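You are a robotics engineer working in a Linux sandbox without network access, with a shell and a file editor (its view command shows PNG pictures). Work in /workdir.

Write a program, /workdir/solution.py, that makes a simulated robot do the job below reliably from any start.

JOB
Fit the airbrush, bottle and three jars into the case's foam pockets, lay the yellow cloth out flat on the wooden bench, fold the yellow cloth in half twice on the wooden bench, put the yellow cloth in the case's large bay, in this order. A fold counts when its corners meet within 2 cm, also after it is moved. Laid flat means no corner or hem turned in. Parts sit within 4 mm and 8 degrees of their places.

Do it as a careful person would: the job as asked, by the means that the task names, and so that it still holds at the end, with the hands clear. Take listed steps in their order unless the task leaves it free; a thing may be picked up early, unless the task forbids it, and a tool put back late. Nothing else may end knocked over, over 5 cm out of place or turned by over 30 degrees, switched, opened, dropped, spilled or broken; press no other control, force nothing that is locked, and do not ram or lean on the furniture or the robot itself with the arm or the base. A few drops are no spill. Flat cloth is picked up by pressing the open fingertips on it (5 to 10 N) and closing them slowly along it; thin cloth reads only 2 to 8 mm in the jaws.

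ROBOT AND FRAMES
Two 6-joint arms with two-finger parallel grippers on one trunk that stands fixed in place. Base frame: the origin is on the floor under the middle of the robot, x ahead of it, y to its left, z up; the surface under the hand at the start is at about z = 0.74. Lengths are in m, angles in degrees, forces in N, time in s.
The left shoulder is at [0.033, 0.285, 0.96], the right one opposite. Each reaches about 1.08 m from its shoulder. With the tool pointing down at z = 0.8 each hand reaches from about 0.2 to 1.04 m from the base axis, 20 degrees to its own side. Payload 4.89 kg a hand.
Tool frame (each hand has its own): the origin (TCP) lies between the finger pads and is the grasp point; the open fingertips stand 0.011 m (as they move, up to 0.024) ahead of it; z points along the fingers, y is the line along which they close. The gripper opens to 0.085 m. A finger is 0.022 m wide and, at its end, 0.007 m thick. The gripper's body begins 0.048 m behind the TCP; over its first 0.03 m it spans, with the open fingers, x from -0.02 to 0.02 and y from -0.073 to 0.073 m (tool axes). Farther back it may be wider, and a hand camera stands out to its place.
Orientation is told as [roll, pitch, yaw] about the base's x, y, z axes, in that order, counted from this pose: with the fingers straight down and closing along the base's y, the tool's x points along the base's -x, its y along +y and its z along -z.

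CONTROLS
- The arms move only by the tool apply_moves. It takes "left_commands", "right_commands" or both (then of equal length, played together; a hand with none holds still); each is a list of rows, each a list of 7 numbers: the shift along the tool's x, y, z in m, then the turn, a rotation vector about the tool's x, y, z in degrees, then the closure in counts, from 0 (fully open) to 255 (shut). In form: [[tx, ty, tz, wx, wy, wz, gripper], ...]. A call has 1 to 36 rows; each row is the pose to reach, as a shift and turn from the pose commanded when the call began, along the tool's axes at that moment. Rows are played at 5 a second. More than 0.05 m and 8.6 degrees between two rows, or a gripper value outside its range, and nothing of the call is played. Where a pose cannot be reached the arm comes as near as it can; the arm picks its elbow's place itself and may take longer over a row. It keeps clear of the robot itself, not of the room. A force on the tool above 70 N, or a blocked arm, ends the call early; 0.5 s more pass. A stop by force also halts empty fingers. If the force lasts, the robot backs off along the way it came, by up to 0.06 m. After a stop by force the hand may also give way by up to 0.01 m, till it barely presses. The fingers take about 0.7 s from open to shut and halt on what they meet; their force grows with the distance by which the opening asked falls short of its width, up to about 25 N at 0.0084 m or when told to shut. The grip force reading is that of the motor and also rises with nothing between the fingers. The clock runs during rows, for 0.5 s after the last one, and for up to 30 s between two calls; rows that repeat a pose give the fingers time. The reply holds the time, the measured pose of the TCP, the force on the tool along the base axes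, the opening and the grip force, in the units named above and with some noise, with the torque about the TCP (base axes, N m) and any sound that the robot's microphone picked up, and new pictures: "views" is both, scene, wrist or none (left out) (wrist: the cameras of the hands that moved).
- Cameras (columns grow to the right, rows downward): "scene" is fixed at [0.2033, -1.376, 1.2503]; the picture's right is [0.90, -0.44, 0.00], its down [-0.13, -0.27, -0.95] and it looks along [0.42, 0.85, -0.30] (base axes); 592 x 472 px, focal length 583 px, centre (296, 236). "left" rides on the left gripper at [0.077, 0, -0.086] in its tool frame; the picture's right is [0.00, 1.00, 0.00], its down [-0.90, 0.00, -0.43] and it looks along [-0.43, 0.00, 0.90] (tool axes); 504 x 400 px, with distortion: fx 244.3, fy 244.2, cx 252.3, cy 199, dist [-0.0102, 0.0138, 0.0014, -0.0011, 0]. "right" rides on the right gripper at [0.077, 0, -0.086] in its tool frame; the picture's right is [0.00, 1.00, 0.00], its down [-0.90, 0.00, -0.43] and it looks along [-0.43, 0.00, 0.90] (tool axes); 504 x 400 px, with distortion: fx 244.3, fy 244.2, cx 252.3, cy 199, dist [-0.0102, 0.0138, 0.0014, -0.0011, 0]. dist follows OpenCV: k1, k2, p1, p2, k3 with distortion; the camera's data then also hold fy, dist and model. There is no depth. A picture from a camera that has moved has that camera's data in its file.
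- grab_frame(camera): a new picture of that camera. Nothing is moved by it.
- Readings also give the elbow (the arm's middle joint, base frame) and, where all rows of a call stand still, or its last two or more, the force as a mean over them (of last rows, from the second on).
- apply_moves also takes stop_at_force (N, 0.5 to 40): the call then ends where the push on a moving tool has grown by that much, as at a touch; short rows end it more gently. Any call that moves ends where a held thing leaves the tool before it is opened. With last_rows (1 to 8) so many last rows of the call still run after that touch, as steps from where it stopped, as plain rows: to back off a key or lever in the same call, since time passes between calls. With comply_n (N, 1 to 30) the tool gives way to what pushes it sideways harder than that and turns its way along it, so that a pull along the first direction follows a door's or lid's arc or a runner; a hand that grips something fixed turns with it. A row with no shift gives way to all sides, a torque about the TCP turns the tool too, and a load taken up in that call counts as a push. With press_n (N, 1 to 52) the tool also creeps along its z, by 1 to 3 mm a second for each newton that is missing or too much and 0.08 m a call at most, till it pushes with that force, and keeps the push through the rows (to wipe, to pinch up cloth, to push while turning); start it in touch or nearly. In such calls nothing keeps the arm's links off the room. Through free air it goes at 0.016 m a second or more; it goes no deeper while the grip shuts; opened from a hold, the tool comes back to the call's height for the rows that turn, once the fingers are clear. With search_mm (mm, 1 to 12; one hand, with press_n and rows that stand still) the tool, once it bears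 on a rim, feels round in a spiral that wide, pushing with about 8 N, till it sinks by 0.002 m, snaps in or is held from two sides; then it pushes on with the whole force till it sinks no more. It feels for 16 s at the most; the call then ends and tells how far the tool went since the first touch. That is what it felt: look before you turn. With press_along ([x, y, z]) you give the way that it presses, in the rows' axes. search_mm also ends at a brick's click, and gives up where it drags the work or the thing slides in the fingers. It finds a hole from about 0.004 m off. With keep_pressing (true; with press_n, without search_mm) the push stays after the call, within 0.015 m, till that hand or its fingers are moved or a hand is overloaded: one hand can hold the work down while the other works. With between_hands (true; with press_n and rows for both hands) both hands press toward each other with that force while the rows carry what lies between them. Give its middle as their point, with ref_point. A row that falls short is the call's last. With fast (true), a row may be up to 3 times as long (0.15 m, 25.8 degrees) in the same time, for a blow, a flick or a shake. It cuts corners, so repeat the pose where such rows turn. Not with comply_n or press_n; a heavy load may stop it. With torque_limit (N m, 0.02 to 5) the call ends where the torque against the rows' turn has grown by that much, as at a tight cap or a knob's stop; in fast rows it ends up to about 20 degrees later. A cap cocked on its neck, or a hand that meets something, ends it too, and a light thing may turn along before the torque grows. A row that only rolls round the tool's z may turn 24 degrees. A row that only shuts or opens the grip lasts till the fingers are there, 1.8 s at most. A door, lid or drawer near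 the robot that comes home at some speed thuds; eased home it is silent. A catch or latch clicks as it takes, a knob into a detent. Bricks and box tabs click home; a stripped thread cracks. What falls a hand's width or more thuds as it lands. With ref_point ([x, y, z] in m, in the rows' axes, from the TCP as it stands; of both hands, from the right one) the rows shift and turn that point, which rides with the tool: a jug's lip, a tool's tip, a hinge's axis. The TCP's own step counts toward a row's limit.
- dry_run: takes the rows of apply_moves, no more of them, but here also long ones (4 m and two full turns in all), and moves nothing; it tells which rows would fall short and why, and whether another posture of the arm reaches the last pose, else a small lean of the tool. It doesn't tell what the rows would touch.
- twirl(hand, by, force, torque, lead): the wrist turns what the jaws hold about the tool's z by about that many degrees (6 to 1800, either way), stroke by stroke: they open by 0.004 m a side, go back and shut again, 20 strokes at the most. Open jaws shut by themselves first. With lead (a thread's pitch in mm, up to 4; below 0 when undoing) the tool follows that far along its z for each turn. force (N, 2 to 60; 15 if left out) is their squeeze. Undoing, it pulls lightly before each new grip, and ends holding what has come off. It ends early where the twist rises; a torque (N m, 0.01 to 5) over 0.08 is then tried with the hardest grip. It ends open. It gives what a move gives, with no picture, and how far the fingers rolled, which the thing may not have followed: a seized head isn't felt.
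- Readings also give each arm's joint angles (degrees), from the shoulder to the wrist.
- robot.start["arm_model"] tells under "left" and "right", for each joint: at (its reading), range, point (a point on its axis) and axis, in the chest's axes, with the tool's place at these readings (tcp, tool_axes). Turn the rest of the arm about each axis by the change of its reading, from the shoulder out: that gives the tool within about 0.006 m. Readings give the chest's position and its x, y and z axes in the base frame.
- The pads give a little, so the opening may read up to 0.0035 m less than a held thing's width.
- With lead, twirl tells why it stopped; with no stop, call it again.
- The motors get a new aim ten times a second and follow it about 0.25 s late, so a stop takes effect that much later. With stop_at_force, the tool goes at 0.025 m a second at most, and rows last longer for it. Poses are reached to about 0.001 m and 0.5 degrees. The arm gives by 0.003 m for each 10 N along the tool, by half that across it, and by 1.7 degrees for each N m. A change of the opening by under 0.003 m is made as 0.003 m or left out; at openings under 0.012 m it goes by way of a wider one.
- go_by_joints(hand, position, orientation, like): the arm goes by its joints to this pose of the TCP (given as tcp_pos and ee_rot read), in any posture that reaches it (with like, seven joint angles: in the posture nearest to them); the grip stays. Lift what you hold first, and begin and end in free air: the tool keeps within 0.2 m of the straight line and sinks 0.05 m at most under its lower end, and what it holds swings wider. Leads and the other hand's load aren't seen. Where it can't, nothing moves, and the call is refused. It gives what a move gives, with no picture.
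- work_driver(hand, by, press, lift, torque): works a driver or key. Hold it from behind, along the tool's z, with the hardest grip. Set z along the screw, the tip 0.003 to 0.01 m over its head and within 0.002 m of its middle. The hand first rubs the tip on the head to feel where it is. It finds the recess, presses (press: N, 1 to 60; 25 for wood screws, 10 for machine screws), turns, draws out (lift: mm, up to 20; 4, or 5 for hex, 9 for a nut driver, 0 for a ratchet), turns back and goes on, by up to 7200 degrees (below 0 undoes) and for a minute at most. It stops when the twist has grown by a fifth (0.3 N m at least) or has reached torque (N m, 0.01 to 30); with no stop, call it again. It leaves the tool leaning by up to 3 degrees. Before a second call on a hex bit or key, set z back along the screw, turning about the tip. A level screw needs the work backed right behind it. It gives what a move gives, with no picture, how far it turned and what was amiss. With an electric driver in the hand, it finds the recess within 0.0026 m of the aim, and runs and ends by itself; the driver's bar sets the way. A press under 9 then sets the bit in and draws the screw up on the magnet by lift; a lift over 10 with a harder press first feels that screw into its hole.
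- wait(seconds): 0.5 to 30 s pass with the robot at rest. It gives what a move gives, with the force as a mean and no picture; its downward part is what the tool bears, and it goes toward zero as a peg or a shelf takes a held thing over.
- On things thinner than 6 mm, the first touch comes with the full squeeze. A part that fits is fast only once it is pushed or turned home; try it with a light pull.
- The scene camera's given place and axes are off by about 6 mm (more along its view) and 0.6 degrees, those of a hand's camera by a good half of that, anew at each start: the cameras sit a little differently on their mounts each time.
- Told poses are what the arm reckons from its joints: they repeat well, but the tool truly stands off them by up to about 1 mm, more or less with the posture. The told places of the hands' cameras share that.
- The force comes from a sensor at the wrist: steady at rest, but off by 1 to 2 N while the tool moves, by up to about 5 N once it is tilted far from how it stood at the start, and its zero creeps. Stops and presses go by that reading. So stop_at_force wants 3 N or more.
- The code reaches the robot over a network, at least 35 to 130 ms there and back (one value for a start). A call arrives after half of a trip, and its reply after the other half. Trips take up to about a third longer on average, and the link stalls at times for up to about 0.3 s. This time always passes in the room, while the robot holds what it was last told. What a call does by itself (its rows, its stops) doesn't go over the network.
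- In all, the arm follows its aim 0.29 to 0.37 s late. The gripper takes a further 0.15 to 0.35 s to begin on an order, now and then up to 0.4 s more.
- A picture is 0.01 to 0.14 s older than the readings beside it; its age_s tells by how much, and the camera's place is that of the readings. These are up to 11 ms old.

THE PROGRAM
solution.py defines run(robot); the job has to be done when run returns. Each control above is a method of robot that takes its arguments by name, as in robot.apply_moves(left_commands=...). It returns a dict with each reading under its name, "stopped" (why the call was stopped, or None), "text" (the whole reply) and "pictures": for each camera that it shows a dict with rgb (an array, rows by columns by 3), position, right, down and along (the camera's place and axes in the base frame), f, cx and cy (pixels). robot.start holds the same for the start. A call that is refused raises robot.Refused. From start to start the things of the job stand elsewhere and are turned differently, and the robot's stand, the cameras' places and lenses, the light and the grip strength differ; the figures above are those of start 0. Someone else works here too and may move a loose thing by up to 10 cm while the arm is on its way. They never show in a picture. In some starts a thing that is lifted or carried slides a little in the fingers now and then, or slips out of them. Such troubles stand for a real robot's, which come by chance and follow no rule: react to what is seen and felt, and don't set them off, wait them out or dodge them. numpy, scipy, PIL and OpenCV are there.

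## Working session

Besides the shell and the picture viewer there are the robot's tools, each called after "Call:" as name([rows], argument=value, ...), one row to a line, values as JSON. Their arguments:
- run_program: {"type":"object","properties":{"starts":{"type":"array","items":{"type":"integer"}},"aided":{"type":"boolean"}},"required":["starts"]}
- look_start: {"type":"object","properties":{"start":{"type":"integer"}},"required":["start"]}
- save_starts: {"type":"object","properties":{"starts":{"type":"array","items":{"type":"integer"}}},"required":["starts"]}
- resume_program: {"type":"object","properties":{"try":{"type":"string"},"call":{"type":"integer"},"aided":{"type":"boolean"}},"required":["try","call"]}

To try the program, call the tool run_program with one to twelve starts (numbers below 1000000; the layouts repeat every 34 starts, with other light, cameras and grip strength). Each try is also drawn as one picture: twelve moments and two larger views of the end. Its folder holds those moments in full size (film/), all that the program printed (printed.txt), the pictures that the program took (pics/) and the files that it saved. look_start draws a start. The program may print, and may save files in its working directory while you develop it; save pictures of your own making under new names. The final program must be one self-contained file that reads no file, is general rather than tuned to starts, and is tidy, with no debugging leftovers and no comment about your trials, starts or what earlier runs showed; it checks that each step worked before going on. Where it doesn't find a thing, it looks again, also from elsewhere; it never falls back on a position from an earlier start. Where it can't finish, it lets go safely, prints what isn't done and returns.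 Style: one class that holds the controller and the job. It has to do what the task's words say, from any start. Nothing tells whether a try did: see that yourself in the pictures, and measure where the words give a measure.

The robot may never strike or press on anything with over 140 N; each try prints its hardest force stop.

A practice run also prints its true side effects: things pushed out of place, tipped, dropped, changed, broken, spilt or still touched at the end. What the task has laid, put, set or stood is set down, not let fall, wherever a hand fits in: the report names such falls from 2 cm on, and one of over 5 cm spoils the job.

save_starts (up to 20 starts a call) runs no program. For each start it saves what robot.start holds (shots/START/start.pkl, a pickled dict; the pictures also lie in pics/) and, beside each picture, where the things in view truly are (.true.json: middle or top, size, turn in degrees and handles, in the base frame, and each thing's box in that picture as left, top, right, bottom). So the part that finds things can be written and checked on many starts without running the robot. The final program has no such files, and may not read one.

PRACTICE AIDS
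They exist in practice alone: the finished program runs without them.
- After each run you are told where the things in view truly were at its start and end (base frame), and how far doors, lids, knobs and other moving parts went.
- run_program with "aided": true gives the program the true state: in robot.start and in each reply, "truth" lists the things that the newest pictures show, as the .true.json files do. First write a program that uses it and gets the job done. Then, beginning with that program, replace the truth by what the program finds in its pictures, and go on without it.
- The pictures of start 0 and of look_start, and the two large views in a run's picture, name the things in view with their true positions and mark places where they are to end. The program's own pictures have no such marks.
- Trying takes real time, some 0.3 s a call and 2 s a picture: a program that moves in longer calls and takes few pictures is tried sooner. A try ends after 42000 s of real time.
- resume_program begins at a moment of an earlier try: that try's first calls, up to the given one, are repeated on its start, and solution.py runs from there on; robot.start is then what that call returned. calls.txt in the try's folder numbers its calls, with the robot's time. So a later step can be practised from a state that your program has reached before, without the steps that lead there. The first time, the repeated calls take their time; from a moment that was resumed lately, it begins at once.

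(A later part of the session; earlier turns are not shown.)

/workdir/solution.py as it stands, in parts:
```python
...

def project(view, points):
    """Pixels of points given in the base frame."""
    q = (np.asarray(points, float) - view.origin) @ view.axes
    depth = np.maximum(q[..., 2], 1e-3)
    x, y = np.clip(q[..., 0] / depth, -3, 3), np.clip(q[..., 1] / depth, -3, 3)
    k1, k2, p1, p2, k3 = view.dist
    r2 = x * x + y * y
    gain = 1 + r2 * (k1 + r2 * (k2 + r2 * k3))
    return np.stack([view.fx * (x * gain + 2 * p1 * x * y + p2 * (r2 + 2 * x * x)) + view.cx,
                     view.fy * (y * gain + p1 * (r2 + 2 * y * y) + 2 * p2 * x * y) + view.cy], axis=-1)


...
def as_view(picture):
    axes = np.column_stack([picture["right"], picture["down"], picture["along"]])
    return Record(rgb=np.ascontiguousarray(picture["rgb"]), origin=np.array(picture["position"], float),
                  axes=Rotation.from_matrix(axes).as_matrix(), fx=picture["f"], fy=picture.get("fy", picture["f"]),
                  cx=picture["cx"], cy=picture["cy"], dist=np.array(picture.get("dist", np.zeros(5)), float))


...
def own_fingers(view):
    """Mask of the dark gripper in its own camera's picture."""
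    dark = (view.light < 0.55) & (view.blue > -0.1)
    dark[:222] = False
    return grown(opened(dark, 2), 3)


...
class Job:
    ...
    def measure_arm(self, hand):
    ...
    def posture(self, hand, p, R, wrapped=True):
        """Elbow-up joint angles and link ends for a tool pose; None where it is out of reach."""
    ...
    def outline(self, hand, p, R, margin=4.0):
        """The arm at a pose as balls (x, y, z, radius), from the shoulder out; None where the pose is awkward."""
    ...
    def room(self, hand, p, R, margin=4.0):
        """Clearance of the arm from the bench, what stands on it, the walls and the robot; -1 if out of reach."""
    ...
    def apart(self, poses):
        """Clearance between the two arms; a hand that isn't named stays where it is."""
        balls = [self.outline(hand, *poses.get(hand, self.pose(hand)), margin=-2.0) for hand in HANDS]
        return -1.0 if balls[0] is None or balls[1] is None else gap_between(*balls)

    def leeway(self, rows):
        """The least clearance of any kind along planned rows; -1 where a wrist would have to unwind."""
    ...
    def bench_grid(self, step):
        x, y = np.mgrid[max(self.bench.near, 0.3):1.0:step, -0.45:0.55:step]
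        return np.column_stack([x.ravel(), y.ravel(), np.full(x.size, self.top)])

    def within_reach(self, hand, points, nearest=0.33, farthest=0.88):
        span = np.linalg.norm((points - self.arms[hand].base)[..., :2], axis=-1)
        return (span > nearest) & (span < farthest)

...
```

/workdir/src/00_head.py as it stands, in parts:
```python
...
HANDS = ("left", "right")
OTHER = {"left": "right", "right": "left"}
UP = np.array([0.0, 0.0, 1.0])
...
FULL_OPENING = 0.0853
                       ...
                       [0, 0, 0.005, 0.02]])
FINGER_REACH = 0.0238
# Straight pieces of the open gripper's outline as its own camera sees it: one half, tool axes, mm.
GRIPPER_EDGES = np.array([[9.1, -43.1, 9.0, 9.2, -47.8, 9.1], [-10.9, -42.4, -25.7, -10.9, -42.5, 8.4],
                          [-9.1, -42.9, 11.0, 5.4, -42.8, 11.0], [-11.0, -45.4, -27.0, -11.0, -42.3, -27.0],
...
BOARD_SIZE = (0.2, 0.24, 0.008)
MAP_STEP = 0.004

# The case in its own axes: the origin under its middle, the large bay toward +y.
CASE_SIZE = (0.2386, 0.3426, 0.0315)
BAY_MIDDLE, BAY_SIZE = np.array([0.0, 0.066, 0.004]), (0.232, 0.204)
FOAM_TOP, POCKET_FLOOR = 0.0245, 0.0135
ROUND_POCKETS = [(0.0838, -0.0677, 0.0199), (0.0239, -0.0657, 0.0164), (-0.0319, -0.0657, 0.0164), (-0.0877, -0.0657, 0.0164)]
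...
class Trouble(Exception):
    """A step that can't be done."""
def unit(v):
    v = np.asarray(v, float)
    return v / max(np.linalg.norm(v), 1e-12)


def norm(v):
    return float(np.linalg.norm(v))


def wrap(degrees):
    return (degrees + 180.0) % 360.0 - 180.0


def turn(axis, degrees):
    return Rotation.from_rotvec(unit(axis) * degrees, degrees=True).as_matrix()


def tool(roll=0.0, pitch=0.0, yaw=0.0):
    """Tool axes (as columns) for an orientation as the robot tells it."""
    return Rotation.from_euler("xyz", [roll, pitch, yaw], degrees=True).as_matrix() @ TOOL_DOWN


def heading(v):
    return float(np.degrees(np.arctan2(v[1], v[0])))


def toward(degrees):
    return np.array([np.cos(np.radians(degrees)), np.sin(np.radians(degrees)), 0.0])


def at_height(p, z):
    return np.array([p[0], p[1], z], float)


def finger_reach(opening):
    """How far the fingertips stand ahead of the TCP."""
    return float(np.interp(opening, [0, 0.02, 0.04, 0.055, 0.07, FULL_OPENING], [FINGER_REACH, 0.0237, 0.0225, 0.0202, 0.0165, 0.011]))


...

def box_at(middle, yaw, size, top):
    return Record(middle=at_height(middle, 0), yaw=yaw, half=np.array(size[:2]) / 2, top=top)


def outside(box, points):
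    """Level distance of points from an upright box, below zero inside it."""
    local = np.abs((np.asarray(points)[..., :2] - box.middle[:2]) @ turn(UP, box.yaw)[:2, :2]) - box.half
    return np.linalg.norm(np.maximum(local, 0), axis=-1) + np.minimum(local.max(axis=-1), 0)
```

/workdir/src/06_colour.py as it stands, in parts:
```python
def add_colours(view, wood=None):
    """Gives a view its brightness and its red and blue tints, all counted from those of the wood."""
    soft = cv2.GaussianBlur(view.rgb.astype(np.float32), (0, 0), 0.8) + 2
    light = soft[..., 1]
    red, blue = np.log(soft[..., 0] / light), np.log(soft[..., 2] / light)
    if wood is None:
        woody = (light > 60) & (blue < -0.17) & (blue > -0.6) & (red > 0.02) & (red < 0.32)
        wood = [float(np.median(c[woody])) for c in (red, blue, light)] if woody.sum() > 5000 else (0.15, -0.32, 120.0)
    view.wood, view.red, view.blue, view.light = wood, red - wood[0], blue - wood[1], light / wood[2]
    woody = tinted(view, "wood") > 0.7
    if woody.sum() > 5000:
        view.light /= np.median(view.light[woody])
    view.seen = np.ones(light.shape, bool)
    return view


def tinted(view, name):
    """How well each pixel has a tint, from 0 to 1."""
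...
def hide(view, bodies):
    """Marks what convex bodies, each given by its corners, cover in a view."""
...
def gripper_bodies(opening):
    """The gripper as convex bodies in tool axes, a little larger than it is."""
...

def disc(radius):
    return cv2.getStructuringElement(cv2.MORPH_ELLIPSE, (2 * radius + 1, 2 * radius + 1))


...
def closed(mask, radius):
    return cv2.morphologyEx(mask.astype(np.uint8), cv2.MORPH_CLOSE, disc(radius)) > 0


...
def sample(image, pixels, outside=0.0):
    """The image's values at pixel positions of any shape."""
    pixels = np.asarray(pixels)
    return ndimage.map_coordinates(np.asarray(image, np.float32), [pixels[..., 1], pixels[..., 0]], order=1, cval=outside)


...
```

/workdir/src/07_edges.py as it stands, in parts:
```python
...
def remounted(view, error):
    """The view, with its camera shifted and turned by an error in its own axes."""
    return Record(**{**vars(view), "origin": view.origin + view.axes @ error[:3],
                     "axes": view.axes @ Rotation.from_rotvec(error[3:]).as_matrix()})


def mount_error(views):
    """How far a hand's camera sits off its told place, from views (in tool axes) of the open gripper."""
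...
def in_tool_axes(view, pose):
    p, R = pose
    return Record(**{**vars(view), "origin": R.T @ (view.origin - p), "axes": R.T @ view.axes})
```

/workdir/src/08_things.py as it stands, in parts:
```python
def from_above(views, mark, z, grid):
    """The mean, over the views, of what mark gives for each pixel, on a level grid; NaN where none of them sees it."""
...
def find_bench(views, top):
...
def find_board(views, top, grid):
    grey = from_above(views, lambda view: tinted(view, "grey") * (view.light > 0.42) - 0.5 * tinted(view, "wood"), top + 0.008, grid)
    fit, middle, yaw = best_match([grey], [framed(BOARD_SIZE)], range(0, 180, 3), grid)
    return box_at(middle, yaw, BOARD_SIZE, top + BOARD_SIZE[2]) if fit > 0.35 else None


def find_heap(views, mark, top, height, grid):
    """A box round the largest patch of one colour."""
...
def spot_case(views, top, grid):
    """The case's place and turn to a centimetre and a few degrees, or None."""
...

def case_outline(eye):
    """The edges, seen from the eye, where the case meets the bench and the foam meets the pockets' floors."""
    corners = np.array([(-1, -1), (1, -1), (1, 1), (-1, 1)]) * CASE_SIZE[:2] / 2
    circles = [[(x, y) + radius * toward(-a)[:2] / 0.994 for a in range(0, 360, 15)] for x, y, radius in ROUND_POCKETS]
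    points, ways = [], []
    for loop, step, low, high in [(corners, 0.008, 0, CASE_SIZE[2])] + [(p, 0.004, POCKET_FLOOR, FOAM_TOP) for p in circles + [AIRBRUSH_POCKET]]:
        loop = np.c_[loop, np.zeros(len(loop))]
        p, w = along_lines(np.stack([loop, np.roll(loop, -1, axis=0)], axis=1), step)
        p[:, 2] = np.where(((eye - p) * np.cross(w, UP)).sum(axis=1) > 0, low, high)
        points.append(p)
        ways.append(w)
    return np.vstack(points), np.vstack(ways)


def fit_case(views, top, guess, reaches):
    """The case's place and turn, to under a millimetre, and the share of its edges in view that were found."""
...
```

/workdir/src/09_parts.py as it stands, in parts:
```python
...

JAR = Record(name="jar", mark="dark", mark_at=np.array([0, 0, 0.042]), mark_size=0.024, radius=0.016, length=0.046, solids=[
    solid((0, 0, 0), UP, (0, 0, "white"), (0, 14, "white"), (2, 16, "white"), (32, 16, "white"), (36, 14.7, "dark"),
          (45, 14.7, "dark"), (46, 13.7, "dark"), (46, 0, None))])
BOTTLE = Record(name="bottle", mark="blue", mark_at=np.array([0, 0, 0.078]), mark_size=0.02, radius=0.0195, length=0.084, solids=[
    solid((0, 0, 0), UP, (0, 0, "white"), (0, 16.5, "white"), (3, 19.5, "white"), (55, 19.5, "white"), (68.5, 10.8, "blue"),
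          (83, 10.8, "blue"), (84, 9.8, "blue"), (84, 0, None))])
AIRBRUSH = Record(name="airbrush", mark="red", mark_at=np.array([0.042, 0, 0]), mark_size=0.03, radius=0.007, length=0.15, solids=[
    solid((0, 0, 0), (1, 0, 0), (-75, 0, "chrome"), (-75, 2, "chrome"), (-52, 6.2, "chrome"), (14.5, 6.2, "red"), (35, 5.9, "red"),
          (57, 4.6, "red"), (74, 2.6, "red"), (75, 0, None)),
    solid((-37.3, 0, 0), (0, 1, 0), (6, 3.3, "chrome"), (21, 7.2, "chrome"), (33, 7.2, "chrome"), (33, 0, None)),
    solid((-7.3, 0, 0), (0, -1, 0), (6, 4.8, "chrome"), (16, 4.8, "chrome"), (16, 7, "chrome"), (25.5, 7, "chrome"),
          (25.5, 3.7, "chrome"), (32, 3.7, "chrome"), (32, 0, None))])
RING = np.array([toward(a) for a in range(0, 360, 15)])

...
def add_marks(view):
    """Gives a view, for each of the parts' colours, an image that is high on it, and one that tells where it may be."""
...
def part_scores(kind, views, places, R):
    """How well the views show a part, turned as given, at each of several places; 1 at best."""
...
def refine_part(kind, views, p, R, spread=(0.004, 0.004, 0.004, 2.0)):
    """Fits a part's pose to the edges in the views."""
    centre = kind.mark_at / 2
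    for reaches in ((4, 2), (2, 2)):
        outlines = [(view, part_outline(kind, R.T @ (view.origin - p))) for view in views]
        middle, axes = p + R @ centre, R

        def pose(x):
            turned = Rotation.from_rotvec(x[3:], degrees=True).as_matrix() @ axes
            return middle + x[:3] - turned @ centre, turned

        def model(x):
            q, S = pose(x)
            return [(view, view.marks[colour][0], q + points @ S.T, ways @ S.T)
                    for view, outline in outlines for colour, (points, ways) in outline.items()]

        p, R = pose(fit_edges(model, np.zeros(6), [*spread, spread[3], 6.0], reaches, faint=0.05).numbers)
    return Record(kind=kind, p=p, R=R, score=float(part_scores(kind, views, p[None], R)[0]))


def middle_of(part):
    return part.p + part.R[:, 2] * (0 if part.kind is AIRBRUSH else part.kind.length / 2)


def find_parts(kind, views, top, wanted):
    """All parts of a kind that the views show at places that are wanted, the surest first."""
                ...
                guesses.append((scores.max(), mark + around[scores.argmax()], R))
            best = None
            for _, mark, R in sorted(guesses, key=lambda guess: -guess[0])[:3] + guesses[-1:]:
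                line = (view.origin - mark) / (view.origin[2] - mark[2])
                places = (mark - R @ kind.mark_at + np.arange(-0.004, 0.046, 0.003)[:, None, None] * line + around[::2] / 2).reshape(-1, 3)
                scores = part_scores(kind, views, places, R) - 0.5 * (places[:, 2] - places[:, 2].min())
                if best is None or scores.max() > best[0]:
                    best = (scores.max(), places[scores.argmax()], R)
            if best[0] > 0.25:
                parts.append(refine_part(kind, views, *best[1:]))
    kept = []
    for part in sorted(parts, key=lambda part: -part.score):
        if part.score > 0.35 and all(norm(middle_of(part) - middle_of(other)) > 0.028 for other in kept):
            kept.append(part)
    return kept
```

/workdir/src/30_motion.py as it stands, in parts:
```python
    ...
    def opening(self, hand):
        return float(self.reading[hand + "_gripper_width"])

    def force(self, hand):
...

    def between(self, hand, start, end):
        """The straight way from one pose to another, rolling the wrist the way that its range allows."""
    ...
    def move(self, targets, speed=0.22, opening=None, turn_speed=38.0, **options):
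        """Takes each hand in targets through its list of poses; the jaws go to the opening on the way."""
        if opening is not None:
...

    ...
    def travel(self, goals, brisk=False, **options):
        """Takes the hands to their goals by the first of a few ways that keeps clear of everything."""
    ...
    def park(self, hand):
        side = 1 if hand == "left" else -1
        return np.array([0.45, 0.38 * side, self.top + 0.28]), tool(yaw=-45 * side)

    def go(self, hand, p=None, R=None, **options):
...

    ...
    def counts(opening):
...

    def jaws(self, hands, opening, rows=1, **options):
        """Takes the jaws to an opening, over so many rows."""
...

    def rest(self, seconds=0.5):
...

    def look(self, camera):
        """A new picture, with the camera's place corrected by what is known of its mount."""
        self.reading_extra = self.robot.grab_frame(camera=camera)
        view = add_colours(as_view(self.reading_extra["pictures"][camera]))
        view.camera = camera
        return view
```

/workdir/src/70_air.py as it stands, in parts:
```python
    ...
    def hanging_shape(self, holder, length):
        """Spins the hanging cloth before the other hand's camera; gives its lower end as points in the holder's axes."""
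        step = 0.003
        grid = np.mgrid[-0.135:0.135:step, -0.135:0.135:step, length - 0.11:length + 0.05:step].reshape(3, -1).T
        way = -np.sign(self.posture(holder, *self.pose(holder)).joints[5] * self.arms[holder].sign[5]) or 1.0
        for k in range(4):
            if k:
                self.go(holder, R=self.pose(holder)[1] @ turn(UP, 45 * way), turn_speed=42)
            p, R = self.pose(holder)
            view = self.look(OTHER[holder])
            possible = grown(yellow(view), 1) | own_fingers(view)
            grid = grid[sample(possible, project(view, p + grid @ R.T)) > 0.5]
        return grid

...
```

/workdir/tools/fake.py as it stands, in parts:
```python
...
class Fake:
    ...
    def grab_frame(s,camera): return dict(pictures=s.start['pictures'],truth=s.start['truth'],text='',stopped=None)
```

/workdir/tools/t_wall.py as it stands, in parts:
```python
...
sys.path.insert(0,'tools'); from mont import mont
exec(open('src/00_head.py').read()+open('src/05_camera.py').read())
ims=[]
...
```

View /workdir/start0/pics/000_scene.png

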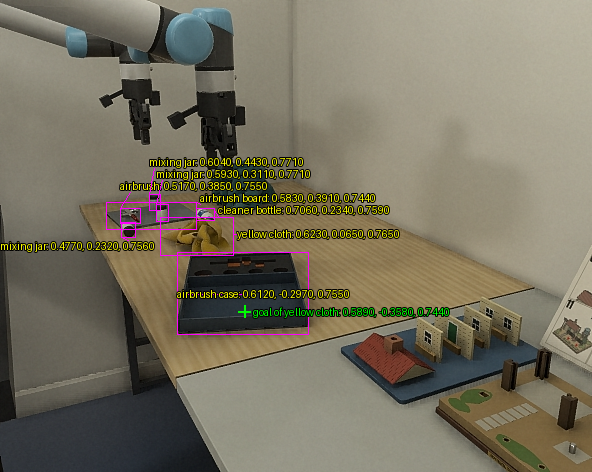

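```bash
cd /workdir && python3 - <<'E'
import re
def sub(f,a,b,n=1):
    s=open(f).read(); assert s.count(a)>=1,(f,a); open(f,'w').write(s.replace(a,b) if n==0 else s.replace(a,b,n))
sub('src/06_colour.py','''    view.wood, view.red, view.blue, view.light = wood, red - wood[0], blue - wood[1], light / wood[2]
    woody = tinted(view, "wood") > 0.7
    if woody.sum() > 5000:
        view.light /= np.median(view.light[woody])
    view.seen = np.ones(light.shape, bool)
''','''    view.red, view.blue = red - wood[0], blue - wood[1]
    woody = tinted(view, "wood") > 0.7
    view.wood = (wood[0], wood[1], float(np.median(light[woody])) if woody.sum() > 5000 else wood[2])
    view.light, view.seen = light / view.wood[2], np.ones(light.shape, bool)
''')
sub('src/06_colour.py','''def disc(radius):''','''def finger_points(opening):
    """Points spread over the fingers and their links, in tool axes."""
    sections = [(0, 0.011, 0.007), (0.012, 0.011, 0.009), (0.025, 0.011, 0.013), (0.036, 0.011, 0.016), (0.046, 0.019, 0.03), (0.06, 0.019, 0.033)]
    return np.array([(x, side * (opening / 2 + y), finger_reach(opening) - back) for back, wide, thick in sections
                     for x in (-wide, 0, wide) for y in (0, thick / 2, thick) for side in (1, -1)])


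def disc(radius):''')
sub('src/00_head.py','''def project(''','''def project(''') if False else None
sub('src/00_head.py','''def box_at(middle, yaw, size, top):
    return Record(middle=at_height(middle, 0), yaw=yaw, half=np.array(size[:2]) / 2, top=top)
''','''def box_at(middle, yaw, size, top, rounding=0.0):
    return Record(middle=at_height(middle, 0), yaw=yaw, half=np.array(size[:2]) / 2 - rounding, top=top, rounding=rounding)
''')
sub('src/00_head.py','''+ np.minimum(local.max(axis=-1), 0)
''','''+ np.minimum(local.max(axis=-1), 0) - box.rounding


def placed(frame, pose):
    """A pose that is given in a frame's axes, in the axes that the frame is given in."""
    return frame[0] + frame[1] @ pose[0], frame[1] @ pose[1]


def relative(frame, pose):
    return frame[1].T @ (pose[0] - frame[0]), frame[1].T @ pose[1]


def backed(pose, distance):
    """A tool pose, drawn back along the fingers."""
    return pose[0] - distance * pose[1][:, 2], pose[1]


def lifted(pose, height):
    return pose[0] + height * UP, pose[1]


def degrees_between(a, b):
    return float(np.degrees(np.arccos(np.clip(unit(a) @ unit(b), -1, 1))))
''')
sub('src/07_edges.py','''    p, R = pose
    return Record(**{**vars(view), "origin": R.T @ (view.origin - p), "axes": R.T @ view.axes})
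''','''    origin, axes = relative(pose, (view.origin, view.axes))
    return Record(**{**vars(view), "origin": origin, "axes": axes})
''')
# parts
sub('src/09_parts.py','''JAR = Record(name="jar", mark="dark", mark_at=np.array([0, 0, 0.042]), mark_size=0.024, radius=0.016, length=0.046, solids=[''',
'''JAR = Record(name="jar", mark="dark", mark_at=np.array([0, 0, 0.042]), mark_size=0.024, radius=0.016, length=0.046,
             grip_at=np.array([0, 0, 0.02]), hang=0.048, solids=[''')
sub('src/09_parts.py','''mark_size=0.02, radius=0.0195, length=0.084, solids=[''','''mark_size=0.02, radius=0.0195, length=0.084,
                grip_at=np.array([0, 0, 0.036]), hang=0.062, solids=[''')
sub('src/09_parts.py','''mark_size=0.03, radius=0.007, length=0.15, solids=[''','''mark_size=0.03, radius=0.007, length=0.15,
                  grip_at=np.array([0.022, 0, 0]), hang=0.032, solids=[''')
sub('src/09_parts.py','''RING = np''','''PLACES = [(AIRBRUSH, np.array([-0.005, -0.1296, POCKET_FLOOR + AIRBRUSH.radius]))] + [
    (JAR if k else BOTTLE, np.array([x, y, POCKET_FLOOR])) for k, (x, y, _) in enumerate(ROUND_POCKETS)]
RING = np''')
sub('src/09_parts.py','''            if best[0] > 0.25:
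                parts.append(refine_part(kind, views, *best[1:]))
    kept = []
    for part in sorted(parts, key=lambda part: -part.score):
        if part.score > 0.35 and all(norm(middle_of(part) - middle_of(other)) > 0.028 for other in kept):
            kept.append(part)
    return kept
''','''            if best[0] > 0.25:
                parts.append(settle_part(kind, views, *best[1:]))
    return distinct(parts)


def distinct(parts):
    """The parts that are sure enough and not in the place of a surer one, the surest first."""
    kept = []
    for part in sorted(parts, key=lambda part: -part.score):
        if part.score > 0.35 and all(outside(part_box(other), middle_of(part)) > 0.008 for other in kept):
            kept.append(part)
    return kept
''')
sub('src/09_parts.py','''def middle_of(part):
    return part.p + part.R[:, 2] * (0 if part.kind is AIRBRUSH else part.kind.length / 2)
''','''def settle_part(kind, views, p, R):
    """The best fit of a part near a pose; the airbrush may also be propped up on something."""
    best = refine_part(kind, views, p, R)
    for _ in range(2 if kind is AIRBRUSH else 0):
        if best.score < 0.85:
            mark = best.p + best.R @ kind.mark_at
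            leans = [best.R @ turn(toward(way), 9) for way in range(0, 360, 60)]
            best = max([best] + [refine_part(kind, views, mark - S @ kind.mark_at, S) for S in leans], key=lambda part: part.score)
    return best


def middle_of(part):
    return part.p + part.R[:, 2] * (0 if part.kind is AIRBRUSH else part.kind.length / 2)


def lying(part):
    return part.kind is not AIRBRUSH and part.R[2, 2] < 0.7


def part_box(part):
    kind, middle = part.kind, middle_of(part)
    if kind is AIRBRUSH:
        return box_at(middle, heading(part.R[:, 0]), (kind.length, 0.066), middle[2] + kind.radius, 0.02)
    if lying(part):
        return box_at(middle, heading(part.R[:, 2]), (kind.length, 2 * kind.radius), middle[2] + kind.radius, 0.005)
    return box_at(middle, 0, (2 * kind.radius,) * 2, middle[2] + kind.length / 2, kind.radius)


def part_bodies(part):
    """A part as convex bodies, a little larger than it is."""
    return [part.p + (body.origin + np.vstack([(r + 0.002) * RING + h * UP for h, r in body.profile]) @ body.axes.T) @ part.R.T
            for body in part.kind.solids]
''')
sub('src/08_things.py','''def case_outline(eye):''','''def case_boxes(frame):
    """The case's floor, foam and walls."""
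    wide, long, high = CASE_SIZE
    split = BAY_MIDDLE[1] - BAY_SIZE[1] / 2
    pieces = [(0, 0, wide, long, BAY_MIDDLE[2]), (0, (split - long / 2) / 2, wide, split + long / 2, FOAM_TOP)]
    pieces += [(0, y, wide, 0.004, high) for y in (0.002 - long / 2, split - 0.002, long / 2 - 0.002)]
    pieces += [(x, 0, 0.004, long, high) for x in (0.002 - wide / 2, wide / 2 - 0.002)]
    p, R = frame
    return [box_at(p + R @ [x, y, 0], heading(R[:, 0]), size, p[2] + top) for x, y, *size, top in pieces]


def case_outline(eye):''')
s=open('src/30_motion.py').read(); s=s[:s.index('    def look(self, camera):')]
s=s.replace('''        side = 1 if hand == "left" else -1
        return np.array([0.45, 0.38 * side, self.top + 0.28]), tool(yaw=-45 * side)
''','''        x, y, yaw = {"left": (0.42, 0.42, -45), "right": (0.4, -0.56, 20)}[hand]
        return np.array([x, y, self.top + 0.28]), tool(yaw=yaw)

    def come(self, hand, pose, opening):
        """Brings an empty hand to a pose from above, with the other one parked."""
        self.rise([hand])
        self.closure[hand] = self.counts(opening)
        over = at_height(pose[0], max(pose[0][2], self.top + CLEAR_HEIGHT)), pose[1]
        self.travel({hand: over, OTHER[hand]: self.park(OTHER[hand])}, brisk=True)
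        return over[0][2] < pose[0][2] + 0.001 or self.move({hand: [pose]}, speed=0.08)

    def rise(self, hands):
        """Takes hands straight up, till they are clear of all that is on the bench."""
        low = [hand for hand in hands if self.pose(hand)[0][2] < self.top + CLEAR_HEIGHT - 0.005]
        if low:
            self.move({hand: [(at_height(self.pose(hand)[0], self.top + CLEAR_HEIGHT), self.pose(hand)[1])] for hand in low}, speed=0.15)
''')
open('src/30_motion.py','w').write(s)
sub('src/00_head.py','''FINGER_REACH = 0.0238
''','''FINGER_REACH = 0.0238
CLEAR_HEIGHT = 0.15
''')
E
cat > src/10_class.py <<'E'
class Job:
    """The robot's controller and the job that it does."""

    def __init__(self, robot):
        self.robot = robot
        self.reading = dict(robot.start)
        self.closure = {hand: 0 for hand in HANDS}
        self.mount = {camera: np.zeros(6) for camera in HANDS + ("scene",)}
        self.wood = {}
        self.top = 0.74
        self.bench = Record(near=-9.0, far=9.0, right=-9.0, left=9.0)
        self.boxes = {}
        self.heap = None
        self.case = None
        self.parts = []
        self.packed = {}
        self.arms = {}
        for hand in HANDS:
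            self.measure_arm(hand)

E
cat > src/40_look.py <<'E'
    # ------------------------------------------------------------------ looking

    def look(self, camera):
        """A new view, with the camera's place corrected and the robot marked as hiding what is behind it."""
        self.rest()
        view = remounted(as_view(self.robot.grab_frame(camera=camera)["pictures"][camera]), self.mount[camera])
        add_colours(view, self.wood.get(camera))
        round_one = np.vstack([RING[::3], 0.7 * (RING[::3] + UP), 0.7 * (RING[::3] - UP), UP, -UP])
        for hand in HANDS:
            p, R = self.pose(hand)
            hide(view, [p + body @ R.T for body in gripper_bodies(self.opening(hand))])
            balls = self.outline(hand, p, R, margin=-2.0)
            if hand != camera and balls is not None:
                hide(view, [ball[:3] + 1.15 * ball[3] * round_one for ball in balls[:-3]])
        return view

    def sweep(self, stops, height):
        """Views from both hands' cameras; each stop gives how far ahead they stand and how far to the side each does."""
        self.rise(HANDS)
        views = []
        for x, *sides in stops:
            self.travel({hand: (np.array([x, min(y, self.bench.left - 0.16), self.top + height]), tool()) for hand, y in zip(HANDS, sides)},
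                        brisk=True, opening=FULL_OPENING)
            views += [self.look(hand) for hand in HANDS]
        return views

    def calibrate(self):
        """Finds how the hands' cameras sit on their mounts, and how they show the wood."""
        told = [in_tool_axes(as_view(self.robot.start["pictures"][hand]), self.pose(hand)) for hand in HANDS]
        views = self.sweep(SURVEY_STOPS[:0:-1], SURVEY_HEIGHT)
        for k, hand in enumerate(HANDS):
            self.mount[hand] = mount_error([told[k]] + [Record(**{**vars(told[k]), "rgb": view.rgb}) for view in views[k::2]])[0]
            self.wood[hand] = np.mean([view.wood for view in views[k::2]], axis=0)

    def survey(self):
        """Maps the bench and the larger things on it; gives the views."""
        views = self.sweep(SURVEY_STOPS, SURVEY_HEIGHT)
        self.bench = find_bench(views, self.top)
        grid = self.bench.grid
        wood = np.nan_to_num(from_above(views, lambda view: tinted(view, "wood"), self.top, grid)) > 0.55
        self.bench.bare = MAP_STEP * ndimage.distance_transform_edt(np.pad(closed(wood, 1), 1))[1:-1, 1:-1]
        self.heap = find_heap(views, yellow, self.top, 0.075, grid)
        found = {"board": find_board(views, self.top, grid),
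                 "shirt": find_heap(views, lambda view: tinted(view, "teal"), self.top, 0.11, grid)}
        self.boxes.update({name: box for name, box in found.items() if box})
        guess = spot_case(views, self.top, grid)
        if guess is not None:
            self.note_case(views, guess, (6, 4, 2, 2))
        return views

    def note_case(self, views, guess, reaches):
        """Measures the case's place, given a guess; False where the views don't show it there."""
        (x, y, yaw), share = fit_case(views, self.top, guess, reaches)
        if share > 0.3:
            self.case = np.array([x, y, self.top]), turn(UP, yaw)
            self.boxes["case"] = box_at((x, y), yaw, CASE_SIZE, self.top + CASE_SIZE[2])
        return share > 0.3

    def check_case(self, views, covering=()):
        """Measures the case anew in close views, leaving out what parts cover."""
        views = [Record(**{**vars(view), "seen": view.seen.copy()}) for view in views]
        for view in views:
            hide(view, [body for part in [*covering, *self.packed_parts()] for body in part_bodies(part)])
        return self.note_case(views, [*self.case[0][:2], heading(self.case[1][:, 0])], (12, 6, 3, 2))

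    def over(self, point, height):
        """The hand that looks at a point best, and two poses for it: the camera over the point, and the jaws over it."""
        best = None
        for hand, yaw in itertools.product(HANDS, range(-180, 180, 30)):
            poses = [(at_height(point, height + rise) + ahead * toward(yaw), tool(yaw=yaw)) for ahead, rise in ((0.06, 0.02), (0, 0))]
            gap = min(min(self.room(hand, *pose), self.apart({hand: pose, OTHER[hand]: self.park(OTHER[hand])})) for pose in poses)
            merit = min(gap, 0.015) - 0.004 * norm(point - self.arms[hand].base) - 1e-5 * degrees_between(poses[0][1][:, 0], self.pose(hand)[1][:, 0])
            if best is None or merit > best[0]:
                best = (merit, gap, hand, poses)
        if best[1] < 0:
            raise Trouble("a place is out of the cameras' reach")
        return best[2:]

    def close_up(self, point, height):
        hand, poses = self.over(point, height)
        self.come(hand, poses[0], FULL_OPENING)
        views = [self.look(hand)]
        self.move({hand: poses[1:]}, speed=0.12)
        return views + [self.look(hand)]

E
cat > src/50_pack.py <<'E'
    # ------------------------------------------------------------------ packing the parts

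    def place_of(self, index):
        """A part as it would sit in one of the pockets."""
        kind, place = PLACES[index]
        p, R = placed(self.case, (place, np.eye(3)))
        return Record(kind=kind, p=p, R=R)

    def packed_parts(self):
        return [self.place_of(index) for index in self.packed]

    def sits(self, part, index):
        place = self.place_of(index)
        axes = (0, 2) if part.kind is AIRBRUSH else (2,)
        off = middle_of(part) - middle_of(place)
        return (part.kind is place.kind and norm(off[:2]) < 0.0035 and abs(off[2]) < 0.0055
                and all(degrees_between(part.R[:, k], place.R[:, k]) < 6.5 for k in axes))

    def loose_parts(self, views, wanted):
        """The parts that the views show and that aren't packed yet."""
        kinds = {kind.name: kind for index, (kind, _) in enumerate(PLACES) if index not in self.packed}.values()
        on_bench = lambda p: self.bench.near < p[0] < self.bench.far and self.bench.right < p[1] < self.bench.left + 0.02
        unpacked = lambda p: all(outside(part_box(part), p) > 0.008 for part in self.packed_parts())
        found = distinct([part for kind in kinds for part in find_parts(kind, views, self.top, lambda p: on_bench(p) and wanted(p))])
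        return [Record(**vars(part), views=views) for part in found if unpacked(middle_of(part))]

    def search_parts(self, round_number):
        """Looks for the loose parts all over the bench; later rounds also look from nearer by and into the case."""
        views = self.survey()
        if self.case is None:
            raise Trouble("the case isn't to be seen")
        if round_number:
            shift = 0.04 * (round_number % 3 - 1)
            views = self.sweep([(x + shift, left, left - 0.5) for x, left in itertools.product((0.36, 0.5, 0.64, 0.78), (0.5, 0.25))], 0.22)
        self.parts = self.loose_parts(views, lambda p: round_number > 0 or outside(self.boxes["case"], p) > 0)

    def inspect(self, point):
        """Looks closely at a place and notes the parts round it; gives those."""
        top = max([box.top for box in map(part_box, self.parts) if outside(box, point) < 0.02], default=self.top)
        views = self.close_up(point, max(top + 0.065, self.top + 0.13))
        found = self.loose_parts(views, lambda p: norm((p - point)[:2]) < 0.13)
        self.parts = found + [part for part in self.parts if norm((middle_of(part) - point)[:2]) > 0.05
                              and all(outside(part_box(new), middle_of(part)) > 0.008 for new in found)]
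        return found

    def obstacles(self, but):
        """Boxes for all that fingers must keep off, but for one part."""
        parts = [part for part in self.parts if part is not but] + self.packed_parts()
        return ([box for name, box in self.boxes.items() if name == "board"] + [part_box(part) for part in parts], case_boxes(self.case))

    def hand_room(self, hand, pose, opening, boxes):
        """Clearance of an arm and its fingers; height over a thing counts fourfold."""
        gap = min(self.room(hand, *pose), self.apart({hand: pose, OTHER[hand]: self.park(OTHER[hand])}))
        points = pose[0] + finger_points(opening) @ pose[1].T
        return min(gap, 4 * (points[:, 2].min() - self.top),
                   *(np.maximum(outside(box, points), 4 * (points[:, 2] - box.top)).min() for box in boxes))

    def bare(self, points):
        """How far points are from anything but bare wood."""
        return sample(self.bench.bare, ((np.asarray(points) - self.bench.grid[0, 0])[..., 1::-1]) / MAP_STEP)

    def grips_on(self, part):
        """Ways to take a part, the best first: the hand, its pose, the part's pose with it, and the fingers' slant to the part."""
        kind, axis = part.kind, part.R[:, 2]
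        if kind is AIRBRUSH:
            choices = [(part.R, 0, behind, flip) for behind in (0.0048, 0.0025) for flip in (0, 180)]
        elif lying(part):
            R = turn(UP, heading(axis)) @ turn([0, 1, 0], degrees_between(axis, UP))
            choices = [(R, slant, kind.radius * share, flip) for slant in (45, 35, 55, 65, 90) for share in (0.5, 0.2) for flip in (0, 180)]
        else:
            R = turn(np.cross(UP, axis), degrees_between(axis, UP)) if axis[2] < 0.99 else np.eye(3)
            choices = [(R @ turn(UP, yaw), 0, 0.0, 0) for yaw in range(0, 360, 15)]
        boxes, found = sum(self.obstacles(part), []), []
        for hand, (R, slant, behind, flip) in itertools.product(HANDS, choices):
            axes = R @ turn([0, 1, 0], -slant) @ tool(yaw=flip)
            grip = backed((part.p + part.R @ kind.grip_at, axes), finger_reach(2 * kind.radius) - behind)
            gap = min(self.hand_room(hand, backed(grip, back), 2 * kind.radius + 0.016, boxes) for back in (0, 0.035, 0.07))
            if gap > -0.004:
                roll = abs(self.posture(hand, *grip).joints[5])
                merit = min(gap, 0.009) + 0.6 * behind - 1e-4 * min(abs(slant - 45), 25) - 1e-5 * roll
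                found.append((merit, Record(hand=hand, pose=grip, held=relative(grip, (part.p, R)), slant=slant, gap=gap)))
        found = [grip for _, grip in sorted(found, key=lambda entry: -entry[0])]
        return [grip for grip in found if grip.gap > 0.003] or found

    @staticmethod
    def tool_for(held, pose):
        """The tool's pose that puts what it holds at a pose."""
        R = pose[1] @ held[1].T
        return pose[0] - R @ held[0], R

    def carry_way(self, kind, start, end):
        """Waypoints that carry a part just clear of what lies between two poses."""
        line = np.linspace(start[0], end[0], 20)
        boxes = [*self.boxes.values(), *([self.heap] if self.heap else []), *map(part_box, self.parts + self.packed_parts())]
        tops = [box.top for box in boxes if outside(box, line).min() < max(0.07, 0.7 * kind.length) and outside(box, start[0]) > -0.1]
        height = max(max(tops, default=self.top) + 0.015 + kind.hang, start[0][2] + 0.025, end[0][2] + 0.04)
        return [(at_height(p, height), R) for p, R in (start, end)]

    def can_carry(self, kind, hand, start, end):
        way = [start] + self.carry_way(kind, start, end)
        legs = self.between(hand, way[1], way[2])[0]
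        rows = {hand: [legs(t) for t in np.linspace(0, 1, 12)], OTHER[hand]: [self.park(OTHER[hand])] * 12}
        return self.leeway(rows) > 0.004

    def pocket_for(self, part, grips):
        """A grip and an empty pocket that the part can go to straight away, with its turn there; or None."""
        kind = part.kind
        if lying(part) or part.R[2, 2] < np.cos(np.radians(6)):
            return None
        yaws = (0,) if kind is AIRBRUSH else (0, 180, 20, -20, 160, -160)
        for grip, index, yaw in itertools.product(grips, range(len(PLACES)), yaws):
            if PLACES[index][0] is kind and index not in self.packed:
                place = self.place_of(index)
                end = self.tool_for(grip.held, (place.p, place.R @ turn(UP, yaw)))
                if (self.hand_room(grip.hand, end, 2 * kind.radius + 0.012, self.obstacles(part)[0]) > 0.004
                        and self.room(grip.hand, *lifted(end, 0.12), margin=6.0) > 0.01 and self.can_carry(kind, grip.hand, grip.pose, end)):
                    return grip, index, yaw
        return None

    def spot_for(self, part, grips):
        """A grip, and the part's pose on bare wood that both hands reach: standing if it can be stood. Or None."""
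        kind, grid = part.kind, self.bench_grid(0.02)
        grid = grid[self.within_reach("left", grid, 0.36, 0.86) & self.within_reach("right", grid, 0.36, 0.86)]
        boxes = sum(self.obstacles(part), [])
        for grip in sorted(grips, key=lambda grip: grip.slant == 90):
            goals = []
            for yaw in range(0, 360, 30):
                R = turn(UP, yaw) @ turn([0, 1, 0], 90 * (grip.slant == 90))
                height = kind.radius if kind is AIRBRUSH or grip.slant == 90 else 0.0
                ends = np.array([-0.065, 0, 0.065])[:, None] * R[:, 0] if kind is AIRBRUSH else np.array([0, kind.length])[:, None] * R[:, 2]
                under = grid[:, None] + np.vstack([ends, -0.06 * (R @ grip.held[1].T)[:, 2]])
                gap = np.min([self.bare(under) + 0.02 * (np.arange(len(ends) + 1) == len(ends))] + [outside(box, under) for box in boxes], axis=(0, 2))
                merit = np.minimum(gap, 0.075) - 0.03 * np.linalg.norm(grid[:, :2] - [0.55, 0], axis=1) - 0.02 * R[0, 2]
                goals += [(merit[k], (grid[k] + height * UP, R)) for k in np.argsort(-merit)[:24:2] if gap[k] > kind.radius + 0.012]
            for _, goal in sorted(goals, key=lambda entry: -entry[0]):
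                end = self.tool_for(grip.held, goal)
                if (min(self.hand_room(grip.hand, backed(end, back), 2 * kind.radius + 0.016, boxes) for back in (0, 0.05)) > 0.008
                        and self.can_carry(kind, grip.hand, grip.pose, end)):
                    return grip, goal
        return None

    def take(self, part, grip):
        """Closes the jaws on a part, if it is still where it was."""
        kind, hand = part.kind, grip.hand
        self.come(hand, backed(grip.pose, 0.07), 2 * kind.radius + 0.016 + np.clip(2 * grip.gap - 0.012, 0, 0.008))
        view = add_marks(self.look(hand))
        seen = refine_part(kind, part.views + [view], part.p, part.R)
        if part_scores(kind, [view], seen.p[None], seen.R)[0] < 0.25:
            raise Trouble(f"the {kind.name} has moved")
        p = grip.pose[0] + (middle_of(seen) - middle_of(part)) * [1, 1, 0]
        if not self.go(hand, p, speed=0.025, stop_at_force=6) and norm(self.pose(hand)[0] - p) > 0.004:
            self.move({hand: [backed(self.pose(hand), 0.06)]}, speed=0.06)
            raise Trouble(f"the fingers met something on the way to the {kind.name}")
        self.jaws([hand], 0.0, rows=3)
        self.jaws([hand], 0.0)
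        if not self.holds(hand, kind):
            self.let_go(hand, kind)
            raise Trouble(f"the jaws missed the {kind.name}")

    def holds(self, hand, kind):
        return -0.007 < self.opening(hand) - 2 * kind.radius < 0.004

    def let_go(self, hand, kind):
        self.jaws([hand], max(self.opening(hand), 2 * kind.radius) + 0.013, rows=3)
        self.rest()
        self.move({hand: [backed(self.pose(hand), 0.065)]}, speed=0.08)

    def bring(self, hand, kind, held, goal):
        """Carries a held part over a pose and looks how it lies in the jaws; gives that, and the view."""
        if not self.move({hand: self.carry_way(kind, self.pose(hand), self.tool_for(held, goal))}, speed=0.15, turn_speed=36) or not self.holds(hand, kind):
            raise Trouble(f"the {kind.name} was lost on the way")
        view = add_marks(self.look(hand))
        p, R = placed(self.pose(hand), held)
        places = p + np.mgrid[-0.012:0.013:0.002, -0.012:0.013:0.002, -0.02:0.005:0.002].reshape(3, -1).T
        places = places[np.abs((places - p) @ self.pose(hand)[1][:, 1]) < 0.0012]
        start = places[np.argmax(part_scores(kind, [view], places, R) - 6 * np.linalg.norm(places - p, axis=1))]
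        return refine_part(kind, [view], start, R, spread=(0.002, 0.002, 0.002, 1.0)), view

    def lower(self, hand, pose, above):
        """Lowers the tool toward a pose, feeling its way over the last so much; gives how far short it stopped."""
        arrived = self.move({hand: [(at_height(pose[0], self.pose(hand)[0][2]), pose[1]), lifted(pose, above)]}, speed=0.06, turn_speed=20)
        if arrived:
            self.move({hand: [lifted(pose, -0.004)]}, speed=0.01, stop_at_force=5)
        return self.pose(hand)[0][2] - pose[0][2]

    def set_down(self, hand, kind, held, goal):
        part, _ = self.bring(hand, kind, held, goal)
        slid = relative(self.pose(hand), (part.p, part.R))
        self.lower(hand, self.tool_for(slid if degrees_between(slid[1][:, 2], held[1][:, 2]) > 4 else (slid[0], held[1]), goal), 0.012)
        self.let_go(hand, kind)

    def fit_in(self, hand, kind, held, index, yaw):
        """Puts the held part into a pocket; False where it is still held."""
        goal = lambda: (self.place_of(index).p, self.case[1] @ turn(UP, yaw))
        for _ in range(3):
            part, view = self.bring(hand, kind, held, goal())
            if not self.check_case([view], [part]):
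                return False
            slid = relative(self.pose(hand), (part.p, part.R))
            held = slid if degrees_between(slid[1][:, 2], held[1][:, 2]) > 3 else (slid[0], held[1])
            end = self.tool_for(held, goal())
            if self.lower(hand, end, FOAM_TOP - POCKET_FLOOR + 0.005) > 0.004 and self.holds(hand, kind):
                self.play({hand: [self.pose(hand)] * 3}, press_n=8, search_mm=4)
            if self.pose(hand)[0][2] - end[0][2] < 0.004 or not self.holds(hand, kind):
                self.let_go(hand, kind)
                return True
        return False

    def check_pockets(self, indices):
        """Looks which of some pockets hold their parts as they should."""
        views = [add_marks(view) for view in self.close_up(np.mean([self.place_of(k).p for k in indices], axis=0), self.top + 0.16)]
        if not self.check_case(views, [self.place_of(index) for index in indices]):
            raise Trouble("the case has moved")
        for index in indices:
            place = self.place_of(index)
            part = refine_part(place.kind, views, place.p, place.R)
            self.packed.pop(index, None)
            if part.score > 0.35 and self.sits(part, index):
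                self.packed[index] = part
        return all(index in self.packed for index in indices)

    def advance(self, part):
        """Takes a part one step on: into its pocket, or else to where it is better to be had. False if it is hemmed in."""
        grips = self.grips_on(part)
        pocket = self.pocket_for(part, grips)
        spot = self.spot_for(part, [pocket[0]] if pocket else grips)
        if not pocket and not spot:
            return False
        grip = (pocket or spot)[0]
        self.take(part, grip)
        self.parts = [other for other in self.parts if other is not part]
        if pocket and self.fit_in(grip.hand, part.kind, grip.held, *pocket[1:]):
            if not self.check_pockets([pocket[1]]):
                self.inspect(self.place_of(pocket[1]).p)
        else:
            goal = spot[1] if spot else placed(grip.pose, grip.held)
            self.set_down(grip.hand, part.kind, grip.held, goal)
            self.parts.insert(0, Record(kind=part.kind, p=goal[0], R=goal[1], score=1.0))
            if pocket:
                self.survey()
        return True

    def pack(self):
        """Fits all parts into their pockets."""
        searches, put_off = 0, []
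        for _ in range(45):
            missing = [kind for index, (kind, _) in enumerate(PLACES) if index not in self.packed]
            try:
                if not missing:
                    if self.check_pockets(range(len(PLACES))):
                        return
                    continue
                due = [part for kind in missing for part in sorted(self.parts, key=lambda part: -part.score) if part.kind is kind]
                if not due:
                    if searches > 4:
                        break
                    self.search_parts(searches)
                    searches += 1
                    continue
                point = middle_of(min(due, key=lambda part: sum(norm(middle_of(part) - p) < 0.03 for p in put_off)))
                kind = min(due, key=lambda part: norm(middle_of(part) - point)).kind
                found = [part for part in self.inspect(point) if part.kind is kind and norm((middle_of(part) - point)[:2]) < 0.05]
                if found:
                    put_off.append(middle_of(found[0]))
                    if self.advance(found[0]):
                        searches, put_off = 0, []
            except Trouble as trouble:
                print("trying again:", trouble)
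                self.rise(HANDS)
                self.parts = []
        raise Trouble("not every part is in its pocket")

E
python3 - <<'E'
s=open('/workdir/src/00_head.py').read()
s=s.replace('''MAP_STEP = 0.004
''','''MAP_STEP = 0.004
SURVEY_STOPS, SURVEY_HEIGHT = [(0.4, 0.36, -0.16), (0.56, 0.3, -0.24), (0.72, 0.36, -0.16)], 0.33
''')
open('/workdir/src/00_head.py','w').write(s)
s=open('/workdir/src/70_air.py').read()
s=s.replace("own_fingers(view)","~view.seen"); open('/workdir/src/70_air.py','w').write(s)
E
cat > src/dev.py <<'E'

import pickle, time, sys, os, json
LOG = open('dev.txt', 'w', buffering=1)
def say(*a): print(*a, file=LOG)
np.set_printoptions(precision=4, suppress=True, linewidth=200)
mm = lambda v: np.round(1000 * np.asarray(v, float), 1)
class Tap:
    def __init__(s, robot, job): s.r, s.j, s.start, s.Refused, s.n = robot, job, robot.start, robot.Refused, 0
    def __getattr__(s, name):
        f = getattr(s.r, name)
        def g(**k):
            s.n += 1
            out = f(**k)
            if name == 'grab_frame': s.j.frame = out
            return out
        return g
class Dev(Job):
    def __init__(s, robot):
        s.log = []; s.t0 = time.time()
        super().__init__(Tap(robot, s))
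        s.T = robot.start.get('truth')
    def look(s, camera, tag=''):
        v = super().look(camera)
        s.T = s.frame.get('truth', s.T)
        v.index = len(s.log); tag = tag or ' '.join(sys._getframe(k).f_code.co_name for k in (1, 2) if sys._getframe(k).f_code.co_name[0] != '<')
        s.log.append(dict(cam=camera, tag=tag, pic=s.frame['pictures'][camera], truth=s.frame.get('truth'), mount=s.mount[camera], wood=s.wood.get(camera), call=s.robot.n,
                          reading={k: x for k, x in s.reading.items() if k not in ('pictures', 'text', 'arm_model', 'truth')}))
        say('  look', v.index, camera, tag, 'call', s.robot.n)
        return v
    def play(s, poses, closures=None, **o):
        lee = s.leeway(poses)
        ok = super().play(poses, closures, **o)
        r = s.reading
        say('   [%d %.0f/%.0f]' % (s.robot.n, r['clock'], time.time() - s.t0), ' | '.join(f"{h[0]} {r[h+'_tcp_pos']} {r[h+'_ee_rot']} w={r[h+'_gripper_width']} F={r[h+'_ft_force']}" for h in poses), 'lee %.3f' % lee, (r['stopped'] or '')[:70],
              *[l[:200] for l in r['text'].split('\n') if 'out of reach' in l or 'sound' in l or 'heard' in l or 'search' in l])
        return ok
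    def true(s, name):
        return [o for o in (s.T or []) if o['name'] == name]
    def versus(s, part):
        T = s.true({'jar': 'mixing jar', 'bottle': 'cleaner bottle', 'airbrush': 'airbrush'}[part.kind.name]); m = middle_of(part)
        txt = f'{part.kind.name} {getattr(part,"score",0):.2f} at {m.round(3)} tilt {degrees_between(part.R[:,2],UP):.0f}'
        if T:
            o = min(T, key=lambda o: norm(m - o['centre'])); txt += f' err {mm(m - o["centre"])} true tilt {o["tilt"]}'
        return txt
    def inspect(s, point):
        f = super().inspect(point); say('INSPECT', point.round(3), [s.versus(p) for p in f]); return f
    def search_parts(s, n):
        super().search_parts(n); say('SEARCH', n, [s.versus(p) for p in s.parts])
    def note_case(s, views, guess, reaches):
        x, q = fit_case(views, s.top, guess, reaches); ok = super().note_case(views, guess, reaches); T = s.true('airbrush case')
        say('CASE', x.round(4), round(q, 2), *([mm(x[:2] - T[0]['centre'][:2]), round(wrap(x[2] - T[0]['yaw']), 1)] if T else [])); return ok
    def take(s, part, grip):
        say('TAKE', s.versus(part), grip.hand, 'slant', grip.slant, 'gap %.3f' % grip.gap); super().take(part, grip); say('TOOK', s.opening(grip.hand))
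    def bring(s, hand, kind, held, goal):
        part, v = super().bring(hand, kind, held, goal); q = relative(s.pose(hand), (part.p, part.R))
        say('HELD', s.versus(part), 'slid', mm(q[0] - held[0]), round(degrees_between(q[1][:, 2], held[1][:, 2]), 1)); return part, v
    def lower(s, hand, pose, above):
        d = super().lower(hand, pose, above); say('LOWER', mm(d), s.force(hand)); return d
    def sits(s, part, index):
        ok = super().sits(part, index); say('SITS', index, ok, s.versus(part), 'off', mm(middle_of(part) - middle_of(s.place_of(index)))); return ok
    def cloth(s, cam='scene', tag=''):
        s.look(cam, tag); c = s.true('yellow cloth')[0]
        say('CLOTH', tag, {k: c[k] for k in c if k not in ('name', 'box', 'corners')})
        return np.array(c['own_corners'])
    def save(s):
        pickle.dump(s.log, open('log.pkl', 'wb'))


def run(robot):
    j = Dev(robot)
    try:
        experiment(j)
    except Exception as e:
        import traceback; say(traceback.format_exc()); print('ERR', repr(e)[:120])
    finally:
        j.save()

E
cat > exp/p1.py <<'E'
def experiment(j):
    j.calibrate(); j.pack(); j.rise(HANDS); print('packed', round(j.reading['clock']))
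E
python3 tools/build.py p1 && wc -l solution.py
```

```text
1585 solution.py
```

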